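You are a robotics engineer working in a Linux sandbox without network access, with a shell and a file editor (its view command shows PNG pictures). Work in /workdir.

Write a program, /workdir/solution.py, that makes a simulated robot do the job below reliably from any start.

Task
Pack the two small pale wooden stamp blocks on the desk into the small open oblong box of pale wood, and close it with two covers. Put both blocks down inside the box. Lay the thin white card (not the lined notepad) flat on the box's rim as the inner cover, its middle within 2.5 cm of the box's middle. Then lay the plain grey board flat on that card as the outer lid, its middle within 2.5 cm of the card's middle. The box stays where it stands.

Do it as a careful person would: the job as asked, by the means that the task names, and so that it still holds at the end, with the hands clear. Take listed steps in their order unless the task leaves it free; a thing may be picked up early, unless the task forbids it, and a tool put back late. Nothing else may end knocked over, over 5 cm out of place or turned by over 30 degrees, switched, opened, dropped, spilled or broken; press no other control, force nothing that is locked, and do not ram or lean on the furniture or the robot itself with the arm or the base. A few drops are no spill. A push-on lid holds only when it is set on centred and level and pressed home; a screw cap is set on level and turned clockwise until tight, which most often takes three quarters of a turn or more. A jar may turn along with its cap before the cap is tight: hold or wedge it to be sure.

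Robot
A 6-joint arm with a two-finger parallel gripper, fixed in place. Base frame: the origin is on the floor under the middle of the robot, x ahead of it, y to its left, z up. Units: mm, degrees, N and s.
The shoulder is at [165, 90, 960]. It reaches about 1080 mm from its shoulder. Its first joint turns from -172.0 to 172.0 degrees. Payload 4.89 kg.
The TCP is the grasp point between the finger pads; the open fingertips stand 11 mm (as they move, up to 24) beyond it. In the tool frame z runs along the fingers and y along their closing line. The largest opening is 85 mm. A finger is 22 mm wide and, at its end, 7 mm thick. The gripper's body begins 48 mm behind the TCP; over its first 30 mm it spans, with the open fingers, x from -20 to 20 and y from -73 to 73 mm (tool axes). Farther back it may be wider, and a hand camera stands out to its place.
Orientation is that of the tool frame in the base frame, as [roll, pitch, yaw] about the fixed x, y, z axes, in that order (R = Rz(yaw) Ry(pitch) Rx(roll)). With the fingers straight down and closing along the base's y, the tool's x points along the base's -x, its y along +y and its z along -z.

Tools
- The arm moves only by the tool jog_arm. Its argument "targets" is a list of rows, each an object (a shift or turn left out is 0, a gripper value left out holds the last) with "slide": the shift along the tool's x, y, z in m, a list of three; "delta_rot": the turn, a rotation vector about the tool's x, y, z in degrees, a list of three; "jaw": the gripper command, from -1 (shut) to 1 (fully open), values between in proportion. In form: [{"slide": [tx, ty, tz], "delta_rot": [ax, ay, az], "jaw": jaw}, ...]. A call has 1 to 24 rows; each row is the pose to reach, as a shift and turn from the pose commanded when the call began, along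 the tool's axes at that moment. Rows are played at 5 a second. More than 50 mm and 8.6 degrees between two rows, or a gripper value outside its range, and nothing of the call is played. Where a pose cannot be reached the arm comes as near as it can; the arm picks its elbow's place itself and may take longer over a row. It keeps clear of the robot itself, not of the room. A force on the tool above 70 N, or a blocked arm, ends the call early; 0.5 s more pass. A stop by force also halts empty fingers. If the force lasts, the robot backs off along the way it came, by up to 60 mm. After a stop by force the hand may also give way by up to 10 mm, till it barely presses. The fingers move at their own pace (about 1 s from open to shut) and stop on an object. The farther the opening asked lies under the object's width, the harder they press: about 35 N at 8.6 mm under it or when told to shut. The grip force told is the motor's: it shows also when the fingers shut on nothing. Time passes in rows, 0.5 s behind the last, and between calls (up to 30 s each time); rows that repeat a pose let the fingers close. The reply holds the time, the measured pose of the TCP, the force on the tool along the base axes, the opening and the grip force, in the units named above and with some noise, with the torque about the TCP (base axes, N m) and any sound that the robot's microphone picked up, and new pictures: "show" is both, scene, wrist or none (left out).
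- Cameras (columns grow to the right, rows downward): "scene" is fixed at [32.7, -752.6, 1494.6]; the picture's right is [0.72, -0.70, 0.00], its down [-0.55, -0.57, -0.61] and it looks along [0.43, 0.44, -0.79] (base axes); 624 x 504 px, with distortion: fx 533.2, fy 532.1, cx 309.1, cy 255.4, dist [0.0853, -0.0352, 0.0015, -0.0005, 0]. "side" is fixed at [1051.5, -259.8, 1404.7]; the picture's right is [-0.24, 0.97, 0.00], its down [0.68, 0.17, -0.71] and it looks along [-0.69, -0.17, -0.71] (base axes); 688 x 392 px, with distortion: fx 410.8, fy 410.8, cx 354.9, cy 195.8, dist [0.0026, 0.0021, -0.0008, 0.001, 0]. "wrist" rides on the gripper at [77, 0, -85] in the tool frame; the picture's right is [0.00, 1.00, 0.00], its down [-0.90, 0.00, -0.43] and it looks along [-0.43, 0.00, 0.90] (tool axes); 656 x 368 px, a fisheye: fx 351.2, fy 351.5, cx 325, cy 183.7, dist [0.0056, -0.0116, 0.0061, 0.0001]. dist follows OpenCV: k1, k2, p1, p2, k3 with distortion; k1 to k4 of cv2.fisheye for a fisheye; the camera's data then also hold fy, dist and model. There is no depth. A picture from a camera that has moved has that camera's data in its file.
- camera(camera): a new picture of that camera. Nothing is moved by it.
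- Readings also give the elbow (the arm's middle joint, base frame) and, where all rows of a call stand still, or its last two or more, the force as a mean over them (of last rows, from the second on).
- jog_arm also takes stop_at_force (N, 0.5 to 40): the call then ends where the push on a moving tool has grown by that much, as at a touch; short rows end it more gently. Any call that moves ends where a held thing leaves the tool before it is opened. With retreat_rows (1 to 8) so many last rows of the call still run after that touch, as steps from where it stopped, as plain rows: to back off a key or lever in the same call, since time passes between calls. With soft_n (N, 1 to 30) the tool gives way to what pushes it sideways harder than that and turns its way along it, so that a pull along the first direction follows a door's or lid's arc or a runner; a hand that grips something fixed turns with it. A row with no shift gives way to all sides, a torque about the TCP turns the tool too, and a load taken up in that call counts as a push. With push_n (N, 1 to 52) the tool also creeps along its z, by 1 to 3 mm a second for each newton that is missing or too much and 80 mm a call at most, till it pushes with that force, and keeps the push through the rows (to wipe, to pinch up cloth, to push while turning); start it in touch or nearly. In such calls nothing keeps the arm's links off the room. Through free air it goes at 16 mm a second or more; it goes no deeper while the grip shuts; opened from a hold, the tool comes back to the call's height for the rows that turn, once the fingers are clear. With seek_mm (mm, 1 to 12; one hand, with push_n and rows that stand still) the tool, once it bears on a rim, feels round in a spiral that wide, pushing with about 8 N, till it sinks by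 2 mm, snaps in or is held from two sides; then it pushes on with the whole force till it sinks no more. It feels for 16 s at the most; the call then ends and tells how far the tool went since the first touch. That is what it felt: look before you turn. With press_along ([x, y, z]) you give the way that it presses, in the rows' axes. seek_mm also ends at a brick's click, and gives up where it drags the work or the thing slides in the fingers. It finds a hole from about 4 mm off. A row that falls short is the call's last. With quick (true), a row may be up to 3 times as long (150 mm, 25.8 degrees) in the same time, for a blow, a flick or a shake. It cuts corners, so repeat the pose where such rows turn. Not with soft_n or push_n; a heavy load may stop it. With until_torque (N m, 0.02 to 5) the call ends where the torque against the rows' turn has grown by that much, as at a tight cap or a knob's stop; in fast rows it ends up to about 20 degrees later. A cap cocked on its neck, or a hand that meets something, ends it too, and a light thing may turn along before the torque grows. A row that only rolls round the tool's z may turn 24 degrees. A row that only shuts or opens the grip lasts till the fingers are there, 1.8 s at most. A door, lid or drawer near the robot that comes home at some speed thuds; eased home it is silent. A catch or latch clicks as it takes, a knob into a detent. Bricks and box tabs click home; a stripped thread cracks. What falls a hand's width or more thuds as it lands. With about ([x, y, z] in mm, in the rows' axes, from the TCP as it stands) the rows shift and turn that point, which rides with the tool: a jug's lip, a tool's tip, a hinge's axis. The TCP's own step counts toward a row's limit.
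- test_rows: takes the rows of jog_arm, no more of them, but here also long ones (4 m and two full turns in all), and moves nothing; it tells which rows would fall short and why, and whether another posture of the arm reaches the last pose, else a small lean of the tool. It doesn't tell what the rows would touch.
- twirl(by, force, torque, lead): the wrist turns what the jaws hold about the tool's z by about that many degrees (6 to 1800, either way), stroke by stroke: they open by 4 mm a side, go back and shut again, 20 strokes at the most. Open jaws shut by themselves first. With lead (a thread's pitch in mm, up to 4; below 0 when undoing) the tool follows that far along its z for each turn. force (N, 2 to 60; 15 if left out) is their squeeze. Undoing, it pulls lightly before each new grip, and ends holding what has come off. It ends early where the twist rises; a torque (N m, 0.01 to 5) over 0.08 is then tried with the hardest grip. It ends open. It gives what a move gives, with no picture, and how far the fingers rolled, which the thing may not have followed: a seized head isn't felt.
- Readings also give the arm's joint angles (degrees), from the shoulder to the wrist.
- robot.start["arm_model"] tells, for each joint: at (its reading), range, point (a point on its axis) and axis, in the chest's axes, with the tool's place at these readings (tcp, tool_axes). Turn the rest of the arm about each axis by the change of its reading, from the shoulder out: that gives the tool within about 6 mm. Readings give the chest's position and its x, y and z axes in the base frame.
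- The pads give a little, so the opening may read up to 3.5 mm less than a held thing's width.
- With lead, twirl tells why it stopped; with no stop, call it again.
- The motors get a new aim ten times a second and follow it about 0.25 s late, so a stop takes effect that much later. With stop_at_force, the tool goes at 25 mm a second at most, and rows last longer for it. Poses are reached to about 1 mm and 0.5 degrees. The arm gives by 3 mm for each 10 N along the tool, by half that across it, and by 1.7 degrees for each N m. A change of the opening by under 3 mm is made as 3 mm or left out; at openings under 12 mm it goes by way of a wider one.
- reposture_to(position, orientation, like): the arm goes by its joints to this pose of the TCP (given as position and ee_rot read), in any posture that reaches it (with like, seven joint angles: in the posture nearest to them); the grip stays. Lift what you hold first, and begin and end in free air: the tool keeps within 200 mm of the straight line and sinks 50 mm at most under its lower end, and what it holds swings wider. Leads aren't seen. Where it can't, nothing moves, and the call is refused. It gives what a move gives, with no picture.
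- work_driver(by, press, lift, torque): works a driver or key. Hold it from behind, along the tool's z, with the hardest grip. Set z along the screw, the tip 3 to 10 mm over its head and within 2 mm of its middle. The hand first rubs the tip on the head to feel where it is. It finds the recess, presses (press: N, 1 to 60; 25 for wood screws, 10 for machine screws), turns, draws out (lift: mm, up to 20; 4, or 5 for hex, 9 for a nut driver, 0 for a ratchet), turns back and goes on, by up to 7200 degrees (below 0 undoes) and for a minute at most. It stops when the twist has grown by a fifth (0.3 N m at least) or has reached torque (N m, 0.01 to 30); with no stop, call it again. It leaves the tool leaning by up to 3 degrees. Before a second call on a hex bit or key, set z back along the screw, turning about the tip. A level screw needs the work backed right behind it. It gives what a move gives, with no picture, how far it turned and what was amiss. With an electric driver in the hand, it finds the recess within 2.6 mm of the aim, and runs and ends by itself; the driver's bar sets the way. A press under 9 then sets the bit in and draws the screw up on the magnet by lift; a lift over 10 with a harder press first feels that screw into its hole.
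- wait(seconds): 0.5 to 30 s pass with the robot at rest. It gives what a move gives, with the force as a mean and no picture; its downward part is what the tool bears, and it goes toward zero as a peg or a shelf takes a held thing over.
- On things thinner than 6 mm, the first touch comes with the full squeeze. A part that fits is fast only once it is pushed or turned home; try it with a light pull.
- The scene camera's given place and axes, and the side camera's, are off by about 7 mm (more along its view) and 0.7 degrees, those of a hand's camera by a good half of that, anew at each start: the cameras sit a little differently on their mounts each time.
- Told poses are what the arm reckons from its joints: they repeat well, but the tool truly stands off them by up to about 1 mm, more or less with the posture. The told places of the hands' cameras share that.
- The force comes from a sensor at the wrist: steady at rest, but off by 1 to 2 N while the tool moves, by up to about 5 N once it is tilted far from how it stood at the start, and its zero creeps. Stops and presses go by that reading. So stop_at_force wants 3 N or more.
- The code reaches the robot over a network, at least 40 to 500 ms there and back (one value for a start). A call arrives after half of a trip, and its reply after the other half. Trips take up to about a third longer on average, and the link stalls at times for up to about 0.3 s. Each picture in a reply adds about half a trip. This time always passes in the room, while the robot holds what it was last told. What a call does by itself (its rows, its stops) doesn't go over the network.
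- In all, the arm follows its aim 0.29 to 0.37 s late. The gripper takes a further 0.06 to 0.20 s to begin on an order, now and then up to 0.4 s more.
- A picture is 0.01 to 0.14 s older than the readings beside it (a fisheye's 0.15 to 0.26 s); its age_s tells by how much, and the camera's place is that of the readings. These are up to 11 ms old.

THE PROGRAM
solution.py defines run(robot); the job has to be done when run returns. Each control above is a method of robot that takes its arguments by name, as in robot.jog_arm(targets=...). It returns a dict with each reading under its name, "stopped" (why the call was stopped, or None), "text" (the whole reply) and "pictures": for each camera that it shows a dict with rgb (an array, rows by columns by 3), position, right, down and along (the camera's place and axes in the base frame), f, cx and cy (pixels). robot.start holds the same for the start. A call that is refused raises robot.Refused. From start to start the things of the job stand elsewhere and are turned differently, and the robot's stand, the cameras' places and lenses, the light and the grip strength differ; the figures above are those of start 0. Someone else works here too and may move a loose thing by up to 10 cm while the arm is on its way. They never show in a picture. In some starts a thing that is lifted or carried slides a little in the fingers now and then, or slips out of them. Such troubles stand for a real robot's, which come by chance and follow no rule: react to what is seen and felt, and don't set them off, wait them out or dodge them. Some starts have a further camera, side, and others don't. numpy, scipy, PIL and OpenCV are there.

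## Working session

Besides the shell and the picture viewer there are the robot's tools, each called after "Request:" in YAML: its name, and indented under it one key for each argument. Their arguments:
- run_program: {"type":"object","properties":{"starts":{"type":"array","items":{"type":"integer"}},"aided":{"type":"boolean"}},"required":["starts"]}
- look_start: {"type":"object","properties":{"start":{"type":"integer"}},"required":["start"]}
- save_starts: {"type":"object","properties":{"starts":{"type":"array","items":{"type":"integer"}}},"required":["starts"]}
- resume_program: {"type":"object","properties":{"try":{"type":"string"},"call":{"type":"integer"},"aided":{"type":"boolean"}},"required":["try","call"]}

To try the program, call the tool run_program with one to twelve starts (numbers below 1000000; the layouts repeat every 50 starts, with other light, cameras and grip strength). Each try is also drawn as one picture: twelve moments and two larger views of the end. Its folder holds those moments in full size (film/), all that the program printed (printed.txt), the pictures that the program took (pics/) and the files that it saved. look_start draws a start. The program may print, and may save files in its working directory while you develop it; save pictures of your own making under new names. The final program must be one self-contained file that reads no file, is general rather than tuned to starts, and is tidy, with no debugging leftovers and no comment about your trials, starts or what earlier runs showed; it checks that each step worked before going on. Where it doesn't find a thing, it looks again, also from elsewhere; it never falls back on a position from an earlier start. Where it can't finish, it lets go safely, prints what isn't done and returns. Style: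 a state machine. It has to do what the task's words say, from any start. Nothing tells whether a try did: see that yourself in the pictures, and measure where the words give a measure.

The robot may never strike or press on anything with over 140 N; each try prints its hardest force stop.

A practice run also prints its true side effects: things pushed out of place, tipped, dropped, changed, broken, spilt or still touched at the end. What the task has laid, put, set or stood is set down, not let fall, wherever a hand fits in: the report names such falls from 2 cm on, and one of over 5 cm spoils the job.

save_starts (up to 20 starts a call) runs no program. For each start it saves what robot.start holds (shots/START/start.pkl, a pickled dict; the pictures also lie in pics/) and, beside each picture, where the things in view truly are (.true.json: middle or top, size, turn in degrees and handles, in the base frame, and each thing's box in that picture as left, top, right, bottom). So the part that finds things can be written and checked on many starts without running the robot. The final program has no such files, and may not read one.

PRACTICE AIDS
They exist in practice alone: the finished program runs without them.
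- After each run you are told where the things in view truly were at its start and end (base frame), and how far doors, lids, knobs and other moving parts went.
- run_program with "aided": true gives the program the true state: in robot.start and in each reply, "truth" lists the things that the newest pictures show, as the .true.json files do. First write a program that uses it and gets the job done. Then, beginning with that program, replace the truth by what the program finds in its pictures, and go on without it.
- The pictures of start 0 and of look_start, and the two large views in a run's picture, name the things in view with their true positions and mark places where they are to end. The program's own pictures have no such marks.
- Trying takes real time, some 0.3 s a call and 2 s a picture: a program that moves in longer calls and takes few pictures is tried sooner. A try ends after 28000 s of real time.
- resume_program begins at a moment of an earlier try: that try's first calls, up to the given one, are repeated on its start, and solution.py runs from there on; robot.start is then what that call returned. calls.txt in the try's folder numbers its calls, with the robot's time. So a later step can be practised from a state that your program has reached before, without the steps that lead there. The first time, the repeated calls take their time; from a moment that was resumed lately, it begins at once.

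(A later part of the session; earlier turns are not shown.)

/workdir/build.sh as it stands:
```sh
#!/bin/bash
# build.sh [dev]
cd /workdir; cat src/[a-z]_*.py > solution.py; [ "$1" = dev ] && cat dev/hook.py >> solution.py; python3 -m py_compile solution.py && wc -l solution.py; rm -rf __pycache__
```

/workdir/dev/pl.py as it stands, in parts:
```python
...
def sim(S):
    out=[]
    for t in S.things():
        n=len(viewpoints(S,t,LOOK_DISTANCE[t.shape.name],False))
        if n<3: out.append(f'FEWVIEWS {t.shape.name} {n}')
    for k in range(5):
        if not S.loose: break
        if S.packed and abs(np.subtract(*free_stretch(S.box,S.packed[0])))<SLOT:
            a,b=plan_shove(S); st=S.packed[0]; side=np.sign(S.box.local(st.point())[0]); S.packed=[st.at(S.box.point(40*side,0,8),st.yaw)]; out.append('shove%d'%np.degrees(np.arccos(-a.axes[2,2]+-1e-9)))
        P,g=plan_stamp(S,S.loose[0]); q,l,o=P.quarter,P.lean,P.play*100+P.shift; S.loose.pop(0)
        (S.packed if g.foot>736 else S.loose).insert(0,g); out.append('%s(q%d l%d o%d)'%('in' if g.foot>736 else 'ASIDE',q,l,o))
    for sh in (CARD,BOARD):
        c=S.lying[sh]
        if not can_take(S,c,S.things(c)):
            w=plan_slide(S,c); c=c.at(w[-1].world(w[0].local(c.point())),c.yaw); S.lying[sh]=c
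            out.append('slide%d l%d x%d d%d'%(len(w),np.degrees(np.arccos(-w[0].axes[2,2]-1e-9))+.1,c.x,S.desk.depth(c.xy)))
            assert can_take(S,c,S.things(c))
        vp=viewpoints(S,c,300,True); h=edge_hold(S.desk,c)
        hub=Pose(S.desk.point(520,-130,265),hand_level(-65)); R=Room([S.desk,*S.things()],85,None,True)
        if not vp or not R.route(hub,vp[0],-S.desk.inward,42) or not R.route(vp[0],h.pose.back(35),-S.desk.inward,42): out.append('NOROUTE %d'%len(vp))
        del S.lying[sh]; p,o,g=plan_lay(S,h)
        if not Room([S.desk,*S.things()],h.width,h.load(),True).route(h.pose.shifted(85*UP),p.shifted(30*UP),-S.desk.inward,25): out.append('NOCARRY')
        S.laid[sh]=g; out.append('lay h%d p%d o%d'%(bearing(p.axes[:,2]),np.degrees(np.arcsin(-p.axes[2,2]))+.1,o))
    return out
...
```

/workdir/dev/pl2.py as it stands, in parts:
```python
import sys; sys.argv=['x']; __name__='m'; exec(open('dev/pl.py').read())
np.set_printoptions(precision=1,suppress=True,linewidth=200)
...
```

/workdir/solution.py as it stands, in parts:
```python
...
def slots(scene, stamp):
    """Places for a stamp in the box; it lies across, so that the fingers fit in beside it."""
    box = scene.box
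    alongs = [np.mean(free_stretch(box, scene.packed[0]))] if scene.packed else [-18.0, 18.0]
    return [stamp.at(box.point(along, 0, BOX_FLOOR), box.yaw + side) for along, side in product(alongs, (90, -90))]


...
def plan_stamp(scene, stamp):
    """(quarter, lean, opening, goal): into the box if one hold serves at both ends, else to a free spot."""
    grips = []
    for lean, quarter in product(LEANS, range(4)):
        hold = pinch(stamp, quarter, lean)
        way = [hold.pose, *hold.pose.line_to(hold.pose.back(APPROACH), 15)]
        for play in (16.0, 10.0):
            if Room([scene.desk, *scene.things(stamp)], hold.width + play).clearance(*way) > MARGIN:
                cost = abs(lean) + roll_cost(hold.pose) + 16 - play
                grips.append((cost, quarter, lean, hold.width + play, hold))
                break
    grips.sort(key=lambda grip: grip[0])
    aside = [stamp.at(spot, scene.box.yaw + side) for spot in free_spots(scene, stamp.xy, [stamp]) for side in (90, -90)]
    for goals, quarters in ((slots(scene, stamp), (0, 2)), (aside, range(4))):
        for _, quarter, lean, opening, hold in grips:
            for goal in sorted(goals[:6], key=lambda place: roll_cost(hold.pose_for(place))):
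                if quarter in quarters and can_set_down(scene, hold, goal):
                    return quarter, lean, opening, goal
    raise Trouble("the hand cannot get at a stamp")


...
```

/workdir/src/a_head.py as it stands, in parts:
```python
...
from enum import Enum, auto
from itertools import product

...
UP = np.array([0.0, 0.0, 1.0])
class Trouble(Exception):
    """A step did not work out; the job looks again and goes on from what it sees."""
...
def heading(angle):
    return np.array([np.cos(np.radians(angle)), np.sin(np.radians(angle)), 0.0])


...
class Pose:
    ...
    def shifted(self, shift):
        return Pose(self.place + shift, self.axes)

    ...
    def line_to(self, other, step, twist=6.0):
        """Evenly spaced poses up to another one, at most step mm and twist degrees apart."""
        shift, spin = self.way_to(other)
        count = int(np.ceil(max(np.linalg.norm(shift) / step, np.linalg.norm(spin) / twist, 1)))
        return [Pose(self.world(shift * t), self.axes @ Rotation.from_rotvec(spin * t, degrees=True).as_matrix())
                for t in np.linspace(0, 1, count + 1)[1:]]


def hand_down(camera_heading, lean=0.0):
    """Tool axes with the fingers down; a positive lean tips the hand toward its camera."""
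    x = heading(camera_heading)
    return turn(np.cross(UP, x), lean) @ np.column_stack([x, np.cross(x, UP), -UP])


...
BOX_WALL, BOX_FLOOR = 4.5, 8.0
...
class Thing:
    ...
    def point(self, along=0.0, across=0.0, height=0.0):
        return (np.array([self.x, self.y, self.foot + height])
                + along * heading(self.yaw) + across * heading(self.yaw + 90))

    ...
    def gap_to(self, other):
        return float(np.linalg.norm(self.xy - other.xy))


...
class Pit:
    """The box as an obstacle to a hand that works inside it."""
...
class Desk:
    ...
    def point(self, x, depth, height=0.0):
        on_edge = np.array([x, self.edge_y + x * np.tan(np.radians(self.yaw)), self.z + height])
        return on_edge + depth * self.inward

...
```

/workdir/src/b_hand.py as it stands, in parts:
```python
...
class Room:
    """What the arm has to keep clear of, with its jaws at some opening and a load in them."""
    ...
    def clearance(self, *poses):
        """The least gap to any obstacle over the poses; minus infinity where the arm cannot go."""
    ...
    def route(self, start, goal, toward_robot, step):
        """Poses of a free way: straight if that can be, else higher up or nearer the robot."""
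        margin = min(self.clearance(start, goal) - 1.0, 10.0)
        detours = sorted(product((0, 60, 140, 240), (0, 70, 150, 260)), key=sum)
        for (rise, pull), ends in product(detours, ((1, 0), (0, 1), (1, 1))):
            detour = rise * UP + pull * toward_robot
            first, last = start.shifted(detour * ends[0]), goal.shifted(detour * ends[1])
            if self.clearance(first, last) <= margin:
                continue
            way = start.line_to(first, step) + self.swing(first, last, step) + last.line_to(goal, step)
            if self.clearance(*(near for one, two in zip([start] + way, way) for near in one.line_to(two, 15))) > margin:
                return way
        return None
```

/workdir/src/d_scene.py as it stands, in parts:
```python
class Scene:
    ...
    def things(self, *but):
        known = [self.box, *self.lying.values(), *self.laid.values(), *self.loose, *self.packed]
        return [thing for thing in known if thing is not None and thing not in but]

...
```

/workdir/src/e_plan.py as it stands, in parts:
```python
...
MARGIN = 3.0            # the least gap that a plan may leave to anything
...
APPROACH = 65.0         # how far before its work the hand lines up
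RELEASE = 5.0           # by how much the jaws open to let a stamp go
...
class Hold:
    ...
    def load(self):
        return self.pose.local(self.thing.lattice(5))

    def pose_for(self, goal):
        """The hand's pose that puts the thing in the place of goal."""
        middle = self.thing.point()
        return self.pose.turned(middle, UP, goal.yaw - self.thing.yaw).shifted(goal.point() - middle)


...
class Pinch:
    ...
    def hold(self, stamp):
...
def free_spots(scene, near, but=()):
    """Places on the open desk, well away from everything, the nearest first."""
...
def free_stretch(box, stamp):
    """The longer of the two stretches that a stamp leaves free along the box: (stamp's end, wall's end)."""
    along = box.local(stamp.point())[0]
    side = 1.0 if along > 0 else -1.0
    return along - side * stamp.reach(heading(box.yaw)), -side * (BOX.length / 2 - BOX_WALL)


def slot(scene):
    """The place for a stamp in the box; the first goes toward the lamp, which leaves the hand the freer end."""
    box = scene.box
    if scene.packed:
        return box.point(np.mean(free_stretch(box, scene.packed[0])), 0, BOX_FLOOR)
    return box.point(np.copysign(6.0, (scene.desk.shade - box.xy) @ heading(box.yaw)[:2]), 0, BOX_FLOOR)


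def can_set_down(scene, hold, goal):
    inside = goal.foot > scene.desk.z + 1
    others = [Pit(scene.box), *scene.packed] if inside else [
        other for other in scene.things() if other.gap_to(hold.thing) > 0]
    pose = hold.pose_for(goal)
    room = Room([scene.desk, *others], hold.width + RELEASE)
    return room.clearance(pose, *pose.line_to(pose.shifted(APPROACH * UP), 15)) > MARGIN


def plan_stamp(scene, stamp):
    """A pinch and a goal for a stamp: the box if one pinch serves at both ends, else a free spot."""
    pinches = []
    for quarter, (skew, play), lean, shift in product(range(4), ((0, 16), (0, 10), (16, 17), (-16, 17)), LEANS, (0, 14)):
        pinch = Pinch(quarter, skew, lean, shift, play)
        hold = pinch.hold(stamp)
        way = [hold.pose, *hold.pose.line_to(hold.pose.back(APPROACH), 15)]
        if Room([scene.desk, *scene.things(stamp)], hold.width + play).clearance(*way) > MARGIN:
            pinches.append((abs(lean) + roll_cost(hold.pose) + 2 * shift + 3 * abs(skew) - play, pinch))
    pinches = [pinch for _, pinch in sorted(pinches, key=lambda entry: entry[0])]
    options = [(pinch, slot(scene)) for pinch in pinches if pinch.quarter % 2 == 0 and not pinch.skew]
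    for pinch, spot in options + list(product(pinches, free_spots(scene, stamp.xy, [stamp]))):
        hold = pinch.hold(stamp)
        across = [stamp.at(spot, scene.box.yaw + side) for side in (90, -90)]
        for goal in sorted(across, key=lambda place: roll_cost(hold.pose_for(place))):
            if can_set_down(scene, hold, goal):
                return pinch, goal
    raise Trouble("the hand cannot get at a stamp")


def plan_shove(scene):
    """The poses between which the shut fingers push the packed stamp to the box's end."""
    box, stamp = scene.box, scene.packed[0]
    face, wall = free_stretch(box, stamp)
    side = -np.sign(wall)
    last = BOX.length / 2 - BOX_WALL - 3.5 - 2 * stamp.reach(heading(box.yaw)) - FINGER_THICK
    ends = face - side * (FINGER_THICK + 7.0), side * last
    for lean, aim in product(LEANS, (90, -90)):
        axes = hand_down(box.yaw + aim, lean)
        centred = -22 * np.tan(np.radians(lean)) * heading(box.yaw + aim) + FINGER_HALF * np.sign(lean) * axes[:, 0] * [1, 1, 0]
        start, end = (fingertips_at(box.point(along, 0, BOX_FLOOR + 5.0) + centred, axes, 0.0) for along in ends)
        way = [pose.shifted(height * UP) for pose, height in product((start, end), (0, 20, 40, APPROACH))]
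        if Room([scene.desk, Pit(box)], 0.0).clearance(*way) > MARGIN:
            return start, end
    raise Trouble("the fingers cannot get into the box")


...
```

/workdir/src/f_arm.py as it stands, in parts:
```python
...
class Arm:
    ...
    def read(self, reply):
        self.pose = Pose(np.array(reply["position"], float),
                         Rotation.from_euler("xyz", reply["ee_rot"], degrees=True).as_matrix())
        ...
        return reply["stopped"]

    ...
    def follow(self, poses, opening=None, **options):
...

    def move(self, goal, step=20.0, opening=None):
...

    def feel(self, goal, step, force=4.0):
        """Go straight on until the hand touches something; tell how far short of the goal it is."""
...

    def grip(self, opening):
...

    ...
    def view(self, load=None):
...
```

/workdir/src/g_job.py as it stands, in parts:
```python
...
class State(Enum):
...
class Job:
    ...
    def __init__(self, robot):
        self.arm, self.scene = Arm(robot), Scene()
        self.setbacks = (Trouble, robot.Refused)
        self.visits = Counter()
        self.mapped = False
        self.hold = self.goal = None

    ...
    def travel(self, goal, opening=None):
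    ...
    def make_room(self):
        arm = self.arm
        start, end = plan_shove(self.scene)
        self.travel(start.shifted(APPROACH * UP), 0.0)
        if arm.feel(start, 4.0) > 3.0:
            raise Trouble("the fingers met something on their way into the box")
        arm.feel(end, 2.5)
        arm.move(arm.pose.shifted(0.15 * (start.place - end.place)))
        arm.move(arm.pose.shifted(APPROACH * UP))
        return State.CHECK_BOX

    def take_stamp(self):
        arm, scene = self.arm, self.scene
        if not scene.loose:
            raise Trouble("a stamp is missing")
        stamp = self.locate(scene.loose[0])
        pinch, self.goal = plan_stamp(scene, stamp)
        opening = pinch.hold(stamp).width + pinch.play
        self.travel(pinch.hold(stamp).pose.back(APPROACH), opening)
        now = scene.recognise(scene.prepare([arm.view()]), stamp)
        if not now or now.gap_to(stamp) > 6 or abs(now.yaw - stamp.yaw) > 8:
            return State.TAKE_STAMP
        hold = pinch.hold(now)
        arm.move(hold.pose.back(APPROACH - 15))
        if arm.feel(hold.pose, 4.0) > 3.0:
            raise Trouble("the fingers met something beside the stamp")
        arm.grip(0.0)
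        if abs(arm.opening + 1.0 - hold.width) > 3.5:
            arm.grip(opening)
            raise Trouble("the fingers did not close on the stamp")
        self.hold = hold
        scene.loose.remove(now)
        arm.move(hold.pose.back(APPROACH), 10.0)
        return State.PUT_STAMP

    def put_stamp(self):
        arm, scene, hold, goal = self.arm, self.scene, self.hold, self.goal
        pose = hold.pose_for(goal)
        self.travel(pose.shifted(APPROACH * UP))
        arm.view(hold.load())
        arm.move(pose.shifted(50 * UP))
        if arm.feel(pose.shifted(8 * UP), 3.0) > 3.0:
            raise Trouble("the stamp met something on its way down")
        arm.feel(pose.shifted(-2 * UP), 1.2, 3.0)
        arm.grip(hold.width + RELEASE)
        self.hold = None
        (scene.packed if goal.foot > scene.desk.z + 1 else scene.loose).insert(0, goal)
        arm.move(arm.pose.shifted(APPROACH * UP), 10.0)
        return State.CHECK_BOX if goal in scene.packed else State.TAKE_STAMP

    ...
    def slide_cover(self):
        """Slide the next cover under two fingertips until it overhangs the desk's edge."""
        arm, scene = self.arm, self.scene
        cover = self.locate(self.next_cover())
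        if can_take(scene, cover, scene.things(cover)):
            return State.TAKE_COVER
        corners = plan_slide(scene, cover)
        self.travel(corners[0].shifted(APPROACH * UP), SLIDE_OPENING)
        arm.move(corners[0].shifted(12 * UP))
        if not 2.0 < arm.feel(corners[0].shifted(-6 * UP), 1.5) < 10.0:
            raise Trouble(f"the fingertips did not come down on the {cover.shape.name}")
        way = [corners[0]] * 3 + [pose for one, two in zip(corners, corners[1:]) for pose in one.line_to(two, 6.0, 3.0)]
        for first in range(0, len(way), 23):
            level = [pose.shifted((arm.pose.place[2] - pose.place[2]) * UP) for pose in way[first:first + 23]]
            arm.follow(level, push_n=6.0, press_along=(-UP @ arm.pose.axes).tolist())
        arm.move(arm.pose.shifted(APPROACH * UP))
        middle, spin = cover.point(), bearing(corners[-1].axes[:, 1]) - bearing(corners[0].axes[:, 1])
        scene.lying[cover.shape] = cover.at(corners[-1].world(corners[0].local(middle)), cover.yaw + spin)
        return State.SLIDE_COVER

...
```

```bash
cd /workdir; python3 - <<'E'
p=open('src/e_plan.py').read()
old=p[p.index('def slot('):p.index('def plan_stamp')]
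p=p.replace(old,'''def slots(scene):
    """Where a stamp may stand in the box, and where the hand goes in and out for it.

    The first stamp goes toward the lamp, which leaves the hand the freer end.
    """
    box = scene.box
    if scene.packed:
        alongs = [(np.mean(free_stretch(box, scene.packed[0])),) * 2]
    else:
        side = np.copysign(1.0, (scene.desk.shade - box.xy) @ heading(box.yaw)[:2])
        alongs = [(6 * side, 6 * side), (6 * side, -20 * side)]
    return [[box.point(along, 0, BOX_FLOOR) for along in pair] for pair in alongs]


def can_set_down(scene, hold, goal, entry):
    inside = goal.foot > scene.desk.z + 1
    others = [Pit(scene.box), *scene.packed] if inside else [
        other for other in scene.things() if other.gap_to(hold.thing) > 0]
    pose = hold.pose_for(goal)
    low = pose.shifted(entry - goal.point())
    way = [pose, pose.shifted(20 * UP), low, *low.line_to(low.shifted(APPROACH * UP), 15)]
    return Room([scene.desk, *others], hold.width + RELEASE).clearance(*way) > MARGIN


''')
p=p.replace('''    options = [(pinch, slot(scene)) for pinch in pinches if pinch.quarter % 2 == 0 and not pinch.skew]
    for pinch, spot in options + list(product(pinches, free_spots(scene, stamp.xy, [stamp]))):
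''','''    inside = product([pinch for pinch in pinches if pinch.quarter % 2 == 0 and not pinch.skew], slots(scene))
    aside = product(pinches, [(spot, spot) for spot in free_spots(scene, stamp.xy, [stamp])])
    for pinch, (spot, entry) in chain(inside, aside):
''').replace('''            if can_set_down(scene, hold, goal):
                return pinch, goal
''','''            if can_set_down(scene, hold, goal, entry):
                return pinch, goal, entry
''').replace('"""A pinch and a goal for a stamp: the box','"""(pinch, goal, entry) for a stamp: into the box').replace("else a free spot.","else to a free spot.")
p=p.replace("        way = [pose.shifted(height * UP) for pose, height in product((start, end), (0, 20, 40, APPROACH))]\n","        way = [end, start, *start.line_to(start.shifted(APPROACH * UP), 15)]\n")
open('src/e_plan.py','w').write(p)
a=open('src/a_head.py').read().replace("from itertools import product","from itertools import chain, product"); open('src/a_head.py','w').write(a)
j=open('src/g_job.py').read()
j=j.replace("pinch, self.goal = plan_stamp","pinch, self.goal, self.entry = plan_stamp").replace("self.hold = self.goal = None","self.hold = self.goal = self.entry = None")
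j=j.replace('''        arm.move(arm.pose.shifted(0.15 * (start.place - end.place)))
        arm.move(arm.pose.shifted(APPROACH * UP))
''','''        arm.move(start, 10.0)
        arm.move(start.shifted(APPROACH * UP))
''')
old=j[j.index("        pose = hold.pose_for(goal)\n        self.travel(pose.shifted(APPROACH"):j.index("        return State.CHECK_BOX if goal in")]
j=j.replace(old,'''        pose = hold.pose_for(goal)
        low = pose.shifted(self.entry - goal.point())
        self.travel(low.shifted(APPROACH * UP))
        arm.view(hold.load())
        arm.move(low.shifted(50 * UP))
        if arm.feel(low.shifted(6 * UP), 3.0) > 3.0 or arm.feel(pose.shifted(6 * UP), 3.0) > 3.0:
            raise Trouble("the stamp met something on its way down")
        arm.feel(pose.shifted(-2 * UP), 1.2, 3.0)
        arm.grip(hold.width + RELEASE)
        self.hold = None
        (scene.packed if goal.foot > scene.desk.z + 1 else scene.loose).insert(0, goal)
        arm.follow(arm.pose.through([pose.shifted(20 * UP), low.shifted(20 * UP), low.shifted(APPROACH * UP)], 7.0))
''')
j=j.replace("way = [corners[0]] * 3 + [pose for one, two in zip(corners, corners[1:]) for pose in one.line_to(two, 6.0, 3.0)]","way = [corners[0]] * 3 + corners[0].through(corners[1:], 6.0, 3.0)")
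open('src/g_job.py','w').write(j)
a=open('src/a_head.py').read()
a=a.replace('''

def hand_down(''','''
    def through(self, corners, step, twist=6.0):
        return [pose for one, two in zip([self, *corners], corners) for pose in one.line_to(two, step, twist)]


def hand_down(''',1)
open('src/a_head.py','w').write(a)
b=open('src/b_hand.py').read()
b=b.replace("if self.clearance(*(near for one, two in zip([start] + way, way) for near in one.line_to(two, 15))) > margin:","if self.clearance(*start.through(way, 15)) > margin:")
open('src/b_hand.py','w').write(b)
t=open('dev/pl.py').read().replace("P,g=plan_stamp(S,S.loose[0]);","P,g,en=plan_stamp(S,S.loose[0]); out+=['ENTRY']*bool(np.linalg.norm(en-g.point())>1);"); open('dev/pl.py','w').write(t)
E
(python3 dev/pl.py 'range(20)' > v/o1.txt 2>&1 &  python3 dev/pl.py 'range(20,40)' > v/o2.txt 2>&1; wait); cat v/o1.txt v/o2.txt | sed 's/ o1600//g; s/lay h-85 p0 o1[58]/L/g; s/slide2 l0//g; s/ d26//; s/ d54//' | grep -E "FAIL|ENTRY|ASIDE|FEW|NO|Err"; ./build.sh dev
```

```text
3 ASIDE(q0 l35 o1714) in(q0 l8) shove8 in(q0 l8)  x502 L  x375 L 5s
8 ASIDE(q1 l14) in(q0 l20) shove25 in(q0 l14)  x482 lay h-85 p6 o34  x375 L 5s
9 ENTRY in(q0 l-20) shove14 in(q2 l-14)  x517 lay h-85 p9 o43 slide2 l14 x375 lay h-85 p6 o46 4s
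15 ASIDE(q0 l39) in(q0 l14) shove14 in(q0 l0)  x408 lay h-85 p3 o24  x375 L 5s
21 ENTRY in(q2 l20) shove20 in(q2 l-20)  x457 lay h-85 p9 o43 slide2 l8 x375 d41 lay h-85 p6 o46 4s
22 ASIDE(q3 l14) ENTRY in(q2 l-25) shove20 in(q0 l-25)  x450 lay h-85 p9 o43 slide2 l8 x375 lay h-85 p6 o46 5s
25 ASIDE(q1 l8) in(q0 l20) shove20 in(q0 l14)  x418 lay h-85 p3 o24 slide2 l8 x375 L 5s
27 ASIDE(q1 l20) in(q0 l0) shove8 in(q0 l0)  x389 lay h-85 p3 o24  x375 L 5s
29 in(q0 l-8) shove14 ASIDE(q1 l30) in(q0 l-8)  x375 L slide2 l14 x375 L 5s
31 ASIDE(q0 l43) in(q0 l8) shove8 in(q2 l0)  x450 L slide2 l8 x375 lay h-81 p0 o18 5s
36 ASIDE(q2 l39) in(q2 l0) shove0 in(q2 l0)  x391 L slide2 l14 x375 L 5s
37 ASIDE(q3 l0) in(q2 l8) shove14 ASIDE(q2 l46) in(q2 l-14)  x480 lay h-85 p6 o34  x375 L 6s
38 in(q2 l8) shove8 ASIDE(q1 l35) in(q0 l8)  x442 L  x375 L 5s
1483 solution.py
```

```bash
cd /workdir && ls && cat build.sh && wc -l src/* dev/*
```

```text
build.sh
dev
mont.py
pics
runs
shots
solution.py
src
start0
tr.py
tr2.py
v
#!/bin/bash
# build.sh [dev]
cd /workdir; cat src/[a-z]_*.py > solution.py; [ "$1" = dev ] && cat dev/hook.py >> solution.py; python3 -m py_compile solution.py && wc -l solution.py; rm -rf __pycache__
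  245 src/a_head.py
  123 src/b_hand.py
  338 src/c_vision.py
  123 src/d_scene.py
  233 src/e_plan.py
   59 src/f_arm.py
  285 src/g_job.py
   24 dev/c1.py
   28 dev/cam.py
   19 dev/common.py
   12 dev/d1.py
   18 dev/d2.py
   11 dev/d3.py
   12 dev/d4.py
   13 dev/d5.py
   14 dev/d6.py
   20 dev/e1.py
   28 dev/e2.py
   42 dev/e3.py
   13 dev/e4.py
   41 dev/explib.py
   24 dev/g1.py
   18 dev/g2.py
   77 dev/hook.py
   14 dev/k1.py
   11 dev/p1.py
   36 dev/pl.py
   11 dev/pl2.py
 1892 total
```

```bash
cd /workdir && cat src/a_head.py src/b_hand.py
```

```text
"""Pack two stamps into a wooden box and close it with a card and a board.

The hand camera finds the desk, the tall things on it and the things of the job by
their outlines.  The stamps are pinched from above and set down in the box.  Each
cover is slid over the desk's front edge, taken by its faces with a level hand and
laid on the box.  Lengths are in mm and angles in degrees, in the base frame.
"""
from collections import Counter
from dataclasses import dataclass, replace
from enum import Enum, auto
from itertools import chain, product

import cv2
import numpy as np
from scipy.optimize import least_squares
from scipy.spatial.transform import Rotation

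UP = np.array([0.0, 0.0, 1.0])


class Trouble(Exception):
    """A step did not work out; the job looks again and goes on from what it sees."""


# ---------------------------------------------------------------- geometry

def turn(axis, angle):
    axis = np.asarray(axis, float)
    return Rotation.from_rotvec(axis / np.linalg.norm(axis) * angle, degrees=True).as_matrix()


def heading(angle):
    return np.array([np.cos(np.radians(angle)), np.sin(np.radians(angle)), 0.0])


def bearing(way):
    return float(np.degrees(np.arctan2(way[1], way[0])))


def wrap(angle, period=360.0):
    return (angle + period / 2) % period - period / 2


def ramp(value, low, high):
    return np.clip((value - low) / (high - low), 0.0, 1.0)


def grid(*axes):
    return np.stack(np.meshgrid(*axes, indexing="ij"), -1).reshape(-1, len(axes))


def span(reach, step):
    count = int(reach // step)
    return step * np.arange(-count, count + 1.0)


@dataclass(frozen=True, eq=False)
class Pose:
    """A place of the TCP; the columns of axes are the tool's x, y and z."""
    place: np.ndarray
    axes: np.ndarray

    def shifted(self, shift):
        return Pose(self.place + shift, self.axes)

    def back(self, distance):
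        return self.shifted(-distance * self.axes[:, 2])

    def turned(self, pivot, axis, angle):
        spin = turn(axis, angle)
        return Pose(pivot + spin @ (self.place - pivot), spin @ self.axes)

    def world(self, points):
        return points @ self.axes.T + self.place

    def local(self, points):
        return (points - self.place) @ self.axes

    def way_to(self, other):
        """The shift and the rotation vector that lead to another pose, in the tool's axes."""
        return self.local(other.place), Rotation.from_matrix(self.axes.T @ other.axes).as_rotvec(degrees=True)

    def line_to(self, other, step, twist=6.0):
        """Evenly spaced poses up to another one, at most step mm and twist degrees apart."""
        shift, spin = self.way_to(other)
        count = int(np.ceil(max(np.linalg.norm(shift) / step, np.linalg.norm(spin) / twist, 1)))
        return [Pose(self.world(shift * t), self.axes @ Rotation.from_rotvec(spin * t, degrees=True).as_matrix())
                for t in np.linspace(0, 1, count + 1)[1:]]

    def through(self, corners, step, twist=6.0):
        return [pose for one, two in zip([self, *corners], corners) for pose in one.line_to(two, step, twist)]


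def hand_down(camera_heading, lean=0.0):
    """Tool axes with the fingers down; a positive lean tips the hand toward its camera."""
    x = heading(camera_heading)
    return turn(np.cross(UP, x), lean) @ np.column_stack([x, np.cross(x, UP), -UP])


def hand_level(finger_heading, pitch=0.0):
    """Tool axes with one finger above the other; a positive pitch points them downward."""
    z = heading(finger_heading)
    return turn(np.cross(UP, z), pitch) @ np.column_stack([np.cross(UP, z), UP, z])


@dataclass(frozen=True)
class Shape:
    name: str
    length: float
    width: float
    height: float


STAMP = Shape("stamp", 48.0, 34.0, 23.0)
STAMP_ON_SIDE = Shape("stamp", 48.0, 23.0, 34.0)
BOX = Shape("box", 130.0, 70.0, 50.0)
CARD = Shape("card", 148.0, 105.0, 1.0)
BOARD = Shape("board", 160.0, 120.0, 4.0)
BOX_WALL, BOX_FLOOR = 4.5, 8.0
DESK_HEIGHT = 735.0     # nominal; the hand feels for the true one
TRIM_WIDTH, TRIM_THICK = 27.0, 15.0     # the wooden strip along the desk's front
SHADE_RADIUS, SHADE_RIM, LAMP_HEIGHT = 83.0, 151.0, 305.0
FOOT_RADIUS, FOOT_HEIGHT = 70.0, 30.0
SORTER_HEIGHT = 410.0
LAMP_BERTH = 7.0


@dataclass(frozen=True)
class Thing:
    """A block that stands level: its middle, the heading of its length, its underside."""
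    shape: Shape
    x: float
    y: float
    yaw: float
    foot: float
    score: float = 1.0

    @property
    def top(self):
        return self.foot + self.shape.height

    @property
    def xy(self):
        return np.array([self.x, self.y])

    def point(self, along=0.0, across=0.0, height=0.0):
        return (np.array([self.x, self.y, self.foot + height])
                + along * heading(self.yaw) + across * heading(self.yaw + 90))

    def local(self, points):
        return (points - self.point()) @ turn(UP, self.yaw)

    def lattice(self, count=2, grow=0.0):
        """Points spread evenly over the underside and the top."""
        unit = np.linspace(-1, 1, count)
        local = grid(unit * (self.shape.length / 2 + grow), unit * (self.shape.width / 2 + grow),
                     [0.0, self.shape.height])
        return local @ turn(UP, self.yaw).T + self.point()

    def distance(self, points):
        half = np.array([self.shape.length, self.shape.width, self.shape.height]) / 2
        return block_distance(np.abs(self.local(points) - half[2] * UP) - half)

    def reach(self, way):
        """How far it extends from its middle in a level direction."""
        return float(((self.lattice() - self.point()) @ way).max())

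    def at(self, point, yaw):
        return replace(self, x=point[0], y=point[1], foot=point[2], yaw=yaw)

    def gap_to(self, other):
        return float(np.linalg.norm(self.xy - other.xy))


@dataclass(frozen=True)
class Pit:
    """The box as an obstacle to a hand that works inside it."""
    box: Thing

    def mouth(self):
        return self.box.lattice(grow=-BOX_WALL)[1::2]

    def distance(self, points):
        local = self.box.local(points)
        to_wall = (np.array([BOX.length, BOX.width]) / 2 - BOX_WALL - np.abs(local[..., :2])).min(-1)
        return block_distance(np.stack([to_wall, local[..., 2] - BOX.height], -1))


def block_distance(beyond):
    """Signed distance to a block, from how far points lie beyond its faces."""
    return np.linalg.norm(np.maximum(beyond, 0), axis=-1) + np.minimum(beyond.max(-1), 0)


@dataclass
class Desk:
    """The desk's top and front edge, and the tall things that stand on it."""
    z: float = DESK_HEIGHT
    edge_y: float = None        # where the front edge crosses x = 0
    yaw: float = 0.0            # heading of the front edge
    sorter_x: float = None      # the file sorter's face that looks at the work
    shade: np.ndarray = None    # the axes of the lamp's shade and foot
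    foot: np.ndarray = None

    @property
    def inward(self):
        return heading(self.yaw - 90)

    def depth(self, points):
        """How far points lie behind the front edge."""
        return (np.asarray(points)[..., :2] - [0.0, self.edge_y]) @ self.inward[:2]

    def point(self, x, depth, height=0.0):
        on_edge = np.array([x, self.edge_y + x * np.tan(np.radians(self.yaw)), self.z + height])
        return on_edge + depth * self.inward

    def area(self, xs, depths, step):
        """Spots (x, y) spread over a part of the top."""
        return np.array([self.point(x, depth)[:2] for x, depth in grid(np.arange(*xs, step), np.arange(*depths, step))])

    def shade_points(self):
        rings = grid(np.radians([0, 25, 50, 75]), np.radians(np.arange(0, 360, 20)))
        rise, around = rings.T
        unit = np.stack([np.cos(rise) * np.cos(around), np.cos(rise) * np.sin(around), np.sin(rise)], 1)
        return np.array([*self.shade, self.z + SHADE_RIM]) + (SHADE_RADIUS + 3) * unit

    def distance(self, points):
        """Signed distance from points to the desk, the file sorter and the lamp."""
        depth, height = self.depth(points), points[..., 2] - self.z

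        def post(axis, radius, low, high):
            out = np.linalg.norm(points[..., :2] - axis, axis=-1) - radius
            return block_distance(np.stack([out, low - height, height - high], -1))

        dome = np.linalg.norm(points - [*self.shade, self.z + SHADE_RIM], axis=-1) - SHADE_RADIUS - LAMP_BERTH
        beside = np.linalg.norm(points[..., :2] - self.shade, axis=-1) - SHADE_RADIUS - LAMP_BERTH
        under = block_distance(np.stack([beside, SHADE_RIM - LAMP_BERTH - height], -1))
        return np.minimum.reduce([
            block_distance(np.stack([-depth, height], -1)),
            block_distance(np.stack([points[..., 0] - self.sorter_x, 40 - depth, height - SORTER_HEIGHT], -1)) - 12,
            np.where(height < SHADE_RIM, under, dome),
            post(self.shade, 32, SHADE_RIM + 20, LAMP_HEIGHT),
            post(self.foot, FOOT_RADIUS, 0, FOOT_HEIGHT + 5),
            post(self.foot, 50, 0, LAMP_HEIGHT)])


# ---------------------------------------------------------------- the arm and its room

JAW_OPEN = 85.0
FINGER_HALF, FINGER_THICK = 11.5, 14.0
CAMERA = np.array([77.0, 0.0, -85.0])
SHOULDER = np.array([60.0, 0.0, 960.0])     # where the first two joints' axes meet
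UPPER_ARM, FOREARM, WRIST_ASIDE, WRIST, TOOL = 425.0, 392.0, 134.0, 100.0, 242.0
JOINT_RANGES = np.array([[-165, 165], [-90, 105], [14, 158], [-55, 260], [-154, 154], [-168, 168]])


def fingertip(opening):
    """How far the fingertips stand beyond the TCP."""
    return np.sqrt(57.5 ** 2 - (opening / 2 - 5.7) ** 2) - 33.0


def finger_spheres(opening, side):
    """One finger's pad and its linkage as rows of (x, y, z, radius) in the tool frame."""
    face, tip = opening / 2, fingertip(opening)
    pad = [(x, side * (face + out), tip - back, 0.0)
           for back, thick in ((0, 7.0), (6, FINGER_THICK), (16, FINGER_THICK), (26, FINGER_THICK), (36, FINGER_THICK))
           for out in (0.0, thick) for x in (-FINGER_HALF, 0.0, FINGER_HALF)]
    crank = np.arccos((face - 5.7) / 57.5) - np.radians(56.7)
    knuckle = np.array([30.6 + 31.7 * np.cos(crank), -83.5 + 31.7 * np.sin(crank)])
    inner, outer = np.array([face + 10, tip - 45]), np.array([face + 26, tip - 51])
    joints = [inner, (inner + outer) / 2] + [outer + (knuckle - outer) * t for t in (0, 0.33, 0.67, 1)]
    links = [(x, side * y, z, 7.5) for y, z in joints for x in (-8.5, 8.5)]
    return np.array(pad), np.array(links)


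def hand_spheres(opening):
    """Fingers, body, camera and cable block as rows of (x, y, z, radius)."""
    body = [(0, -15, -66, 21), (0, 15, -66, 21), (83, 0, -98, 24), (55, 0, -114, 12)]
    body += [(0, 0, z, 40) for z in (-100, -125, -150)]
    body += [(-48, y, z, 9) for y in (-9, 9) for z in (-86, -99, -112)]
    return np.vstack([*finger_spheres(opening, -1), *finger_spheres(opening, 1), body])




def hand_outlines(pose, opening):
    """Clouds of points whose hulls cover the fingers in the hand camera's picture."""
    star = np.vstack([np.eye(3), -np.eye(3)])
    return [pose.world((part[:, None, :3] + (part[:, None, 3:] + 3.0) * star).reshape(-1, 3))
            for side in (-1, 1) for part in finger_spheres(opening, side)]


def posture(pose, flipped):
    """The six joint angles for a pose and spheres that cover the links, or None out of reach."""
    finger = pose.axes[:, 2]
    wrist = pose.place - TOOL * finger - SHOULDER
    with np.errstate(invalid="ignore", divide="ignore"):
        swing = np.degrees(np.arctan2(wrist[1], wrist[0]) - np.arcsin(WRIST_ASIDE / np.hypot(*wrist[:2])))
        ahead, left = heading(swing), heading(swing + 90)
        bend = np.arccos(finger @ left) * (-1 if flipped else 1)
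        link = np.cross(finger, left) / np.sin(bend)
        end = wrist - WRIST * link - WRIST_ASIDE * left
        elbow = np.arccos((end @ end - UPPER_ARM ** 2 - FOREARM ** 2) / (2 * UPPER_ARM * FOREARM))
        lift = np.arctan2(end @ ahead, end[2]) - np.arctan2(FOREARM * np.sin(elbow), UPPER_ARM + FOREARM * np.cos(elbow))
        nod = wrap(np.degrees(lift + elbow - np.arctan2(link @ ahead, link[2])) - 14) + 104
        roll = np.arctan2(np.cross(pose.axes[:, 0], link) @ finger, -link @ pose.axes[:, 0])
        joints = np.array([swing, np.degrees(lift), np.degrees(elbow), nod, np.degrees(bend), np.degrees(roll)])
        if not (np.isfinite(joints).all() and (np.abs(np.sin(bend)) > 0.3)):
            return None
    crook = UPPER_ARM * (np.sin(lift) * ahead + np.cos(lift) * UP)
    middles = [crook + (end - crook) * t for t in np.linspace(0, 1, 8)]
    middles += [end + WRIST_ASIDE * left * t for t in (0.5, 1)] + [wrist + finger * z for z in (0, 50)]
    return joints, np.column_stack([np.array(middles) + SHOULDER, [65] + [55] * 7 + [62, 62, 62, 45]])


def tool_axes(joints):
    swing, lift, elbow, nod, bend, roll = joints
    left = heading(swing + 90)
    link = turn(left, lift + elbow + 90 - nod) @ UP
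    finger = turn(link, -bend) @ left
    x = turn(finger, roll) @ -link
    return np.column_stack([x, np.cross(finger, x), finger])


class Room:
    """What the arm has to keep clear of, with its jaws at some opening and a load in them."""

    def __init__(self, obstacles, opening, load=None, flipped=False):
        self.obstacles, self.flipped = list(obstacles), flipped
        self.spheres = hand_spheres(opening)
        if load is not None:
            self.spheres = np.vstack([self.spheres, np.column_stack([load, np.zeros(len(load))])])

    def clearance(self, *poses):
        """The least gap to any obstacle over the poses; minus infinity where the arm cannot go."""
        least = np.inf
        for pose in poses:
            joints, links = posture(pose, self.flipped) or (None, None)
            if joints is None or (joints < JOINT_RANGES[:, 0]).any() or (joints > JOINT_RANGES[:, 1]).any():
                return -np.inf
            if self.flipped and links[-2, 0] < SHOULDER[0] + 290:
                return -np.inf      # the wrist would meet the robot's body
            middles = np.vstack([pose.world(self.spheres[:, :3]), links[:, :3]])
            radii = np.concatenate([self.spheres[:, 3], links[:, 3]])
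            least = min(least, *((obstacle.distance(middles) - radii).min() for obstacle in self.obstacles))
        return least

    def swing(self, start, goal, step):
        """A straight way on which the wrist's joints turn evenly, and so stay in their ranges."""
        ends = [posture(pose, self.flipped)[0] for pose in (start, goal)]
        turns = [Rotation.from_matrix(tool_axes(ends[0] + (ends[1] - ends[0]) * t)) for t in np.linspace(0, 1, 13)]
        widest = max((one.inv() * two).magnitude() for one, two in zip(turns, turns[1:]))
        count = int(np.ceil(max(np.linalg.norm(goal.place - start.place) / step, np.degrees(widest) * 12 / 7.5, 1)))
        return [Pose(start.place + (goal.place - start.place) * t, tool_axes(ends[0] + (ends[1] - ends[0]) * t))
                for t in np.linspace(0, 1, count + 1)[1:]]

    def route(self, start, goal, toward_robot, step):
        """Poses of a free way: straight if that can be, else higher up or nearer the robot."""
        margin = min(self.clearance(start, goal) - 1.0, 10.0)
        detours = sorted(product((0, 60, 140, 240), (0, 70, 150, 260)), key=sum)
        for (rise, pull), ends in product(detours, ((1, 0), (0, 1), (1, 1))):
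            detour = rise * UP + pull * toward_robot
            first, last = start.shifted(detour * ends[0]), goal.shifted(detour * ends[1])
            if self.clearance(first, last) <= margin:
                continue
            way = start.line_to(first, step) + self.swing(first, last, step) + last.line_to(goal, step)
            if self.clearance(*start.through(way, 15)) > margin:
                return way
        return None
```

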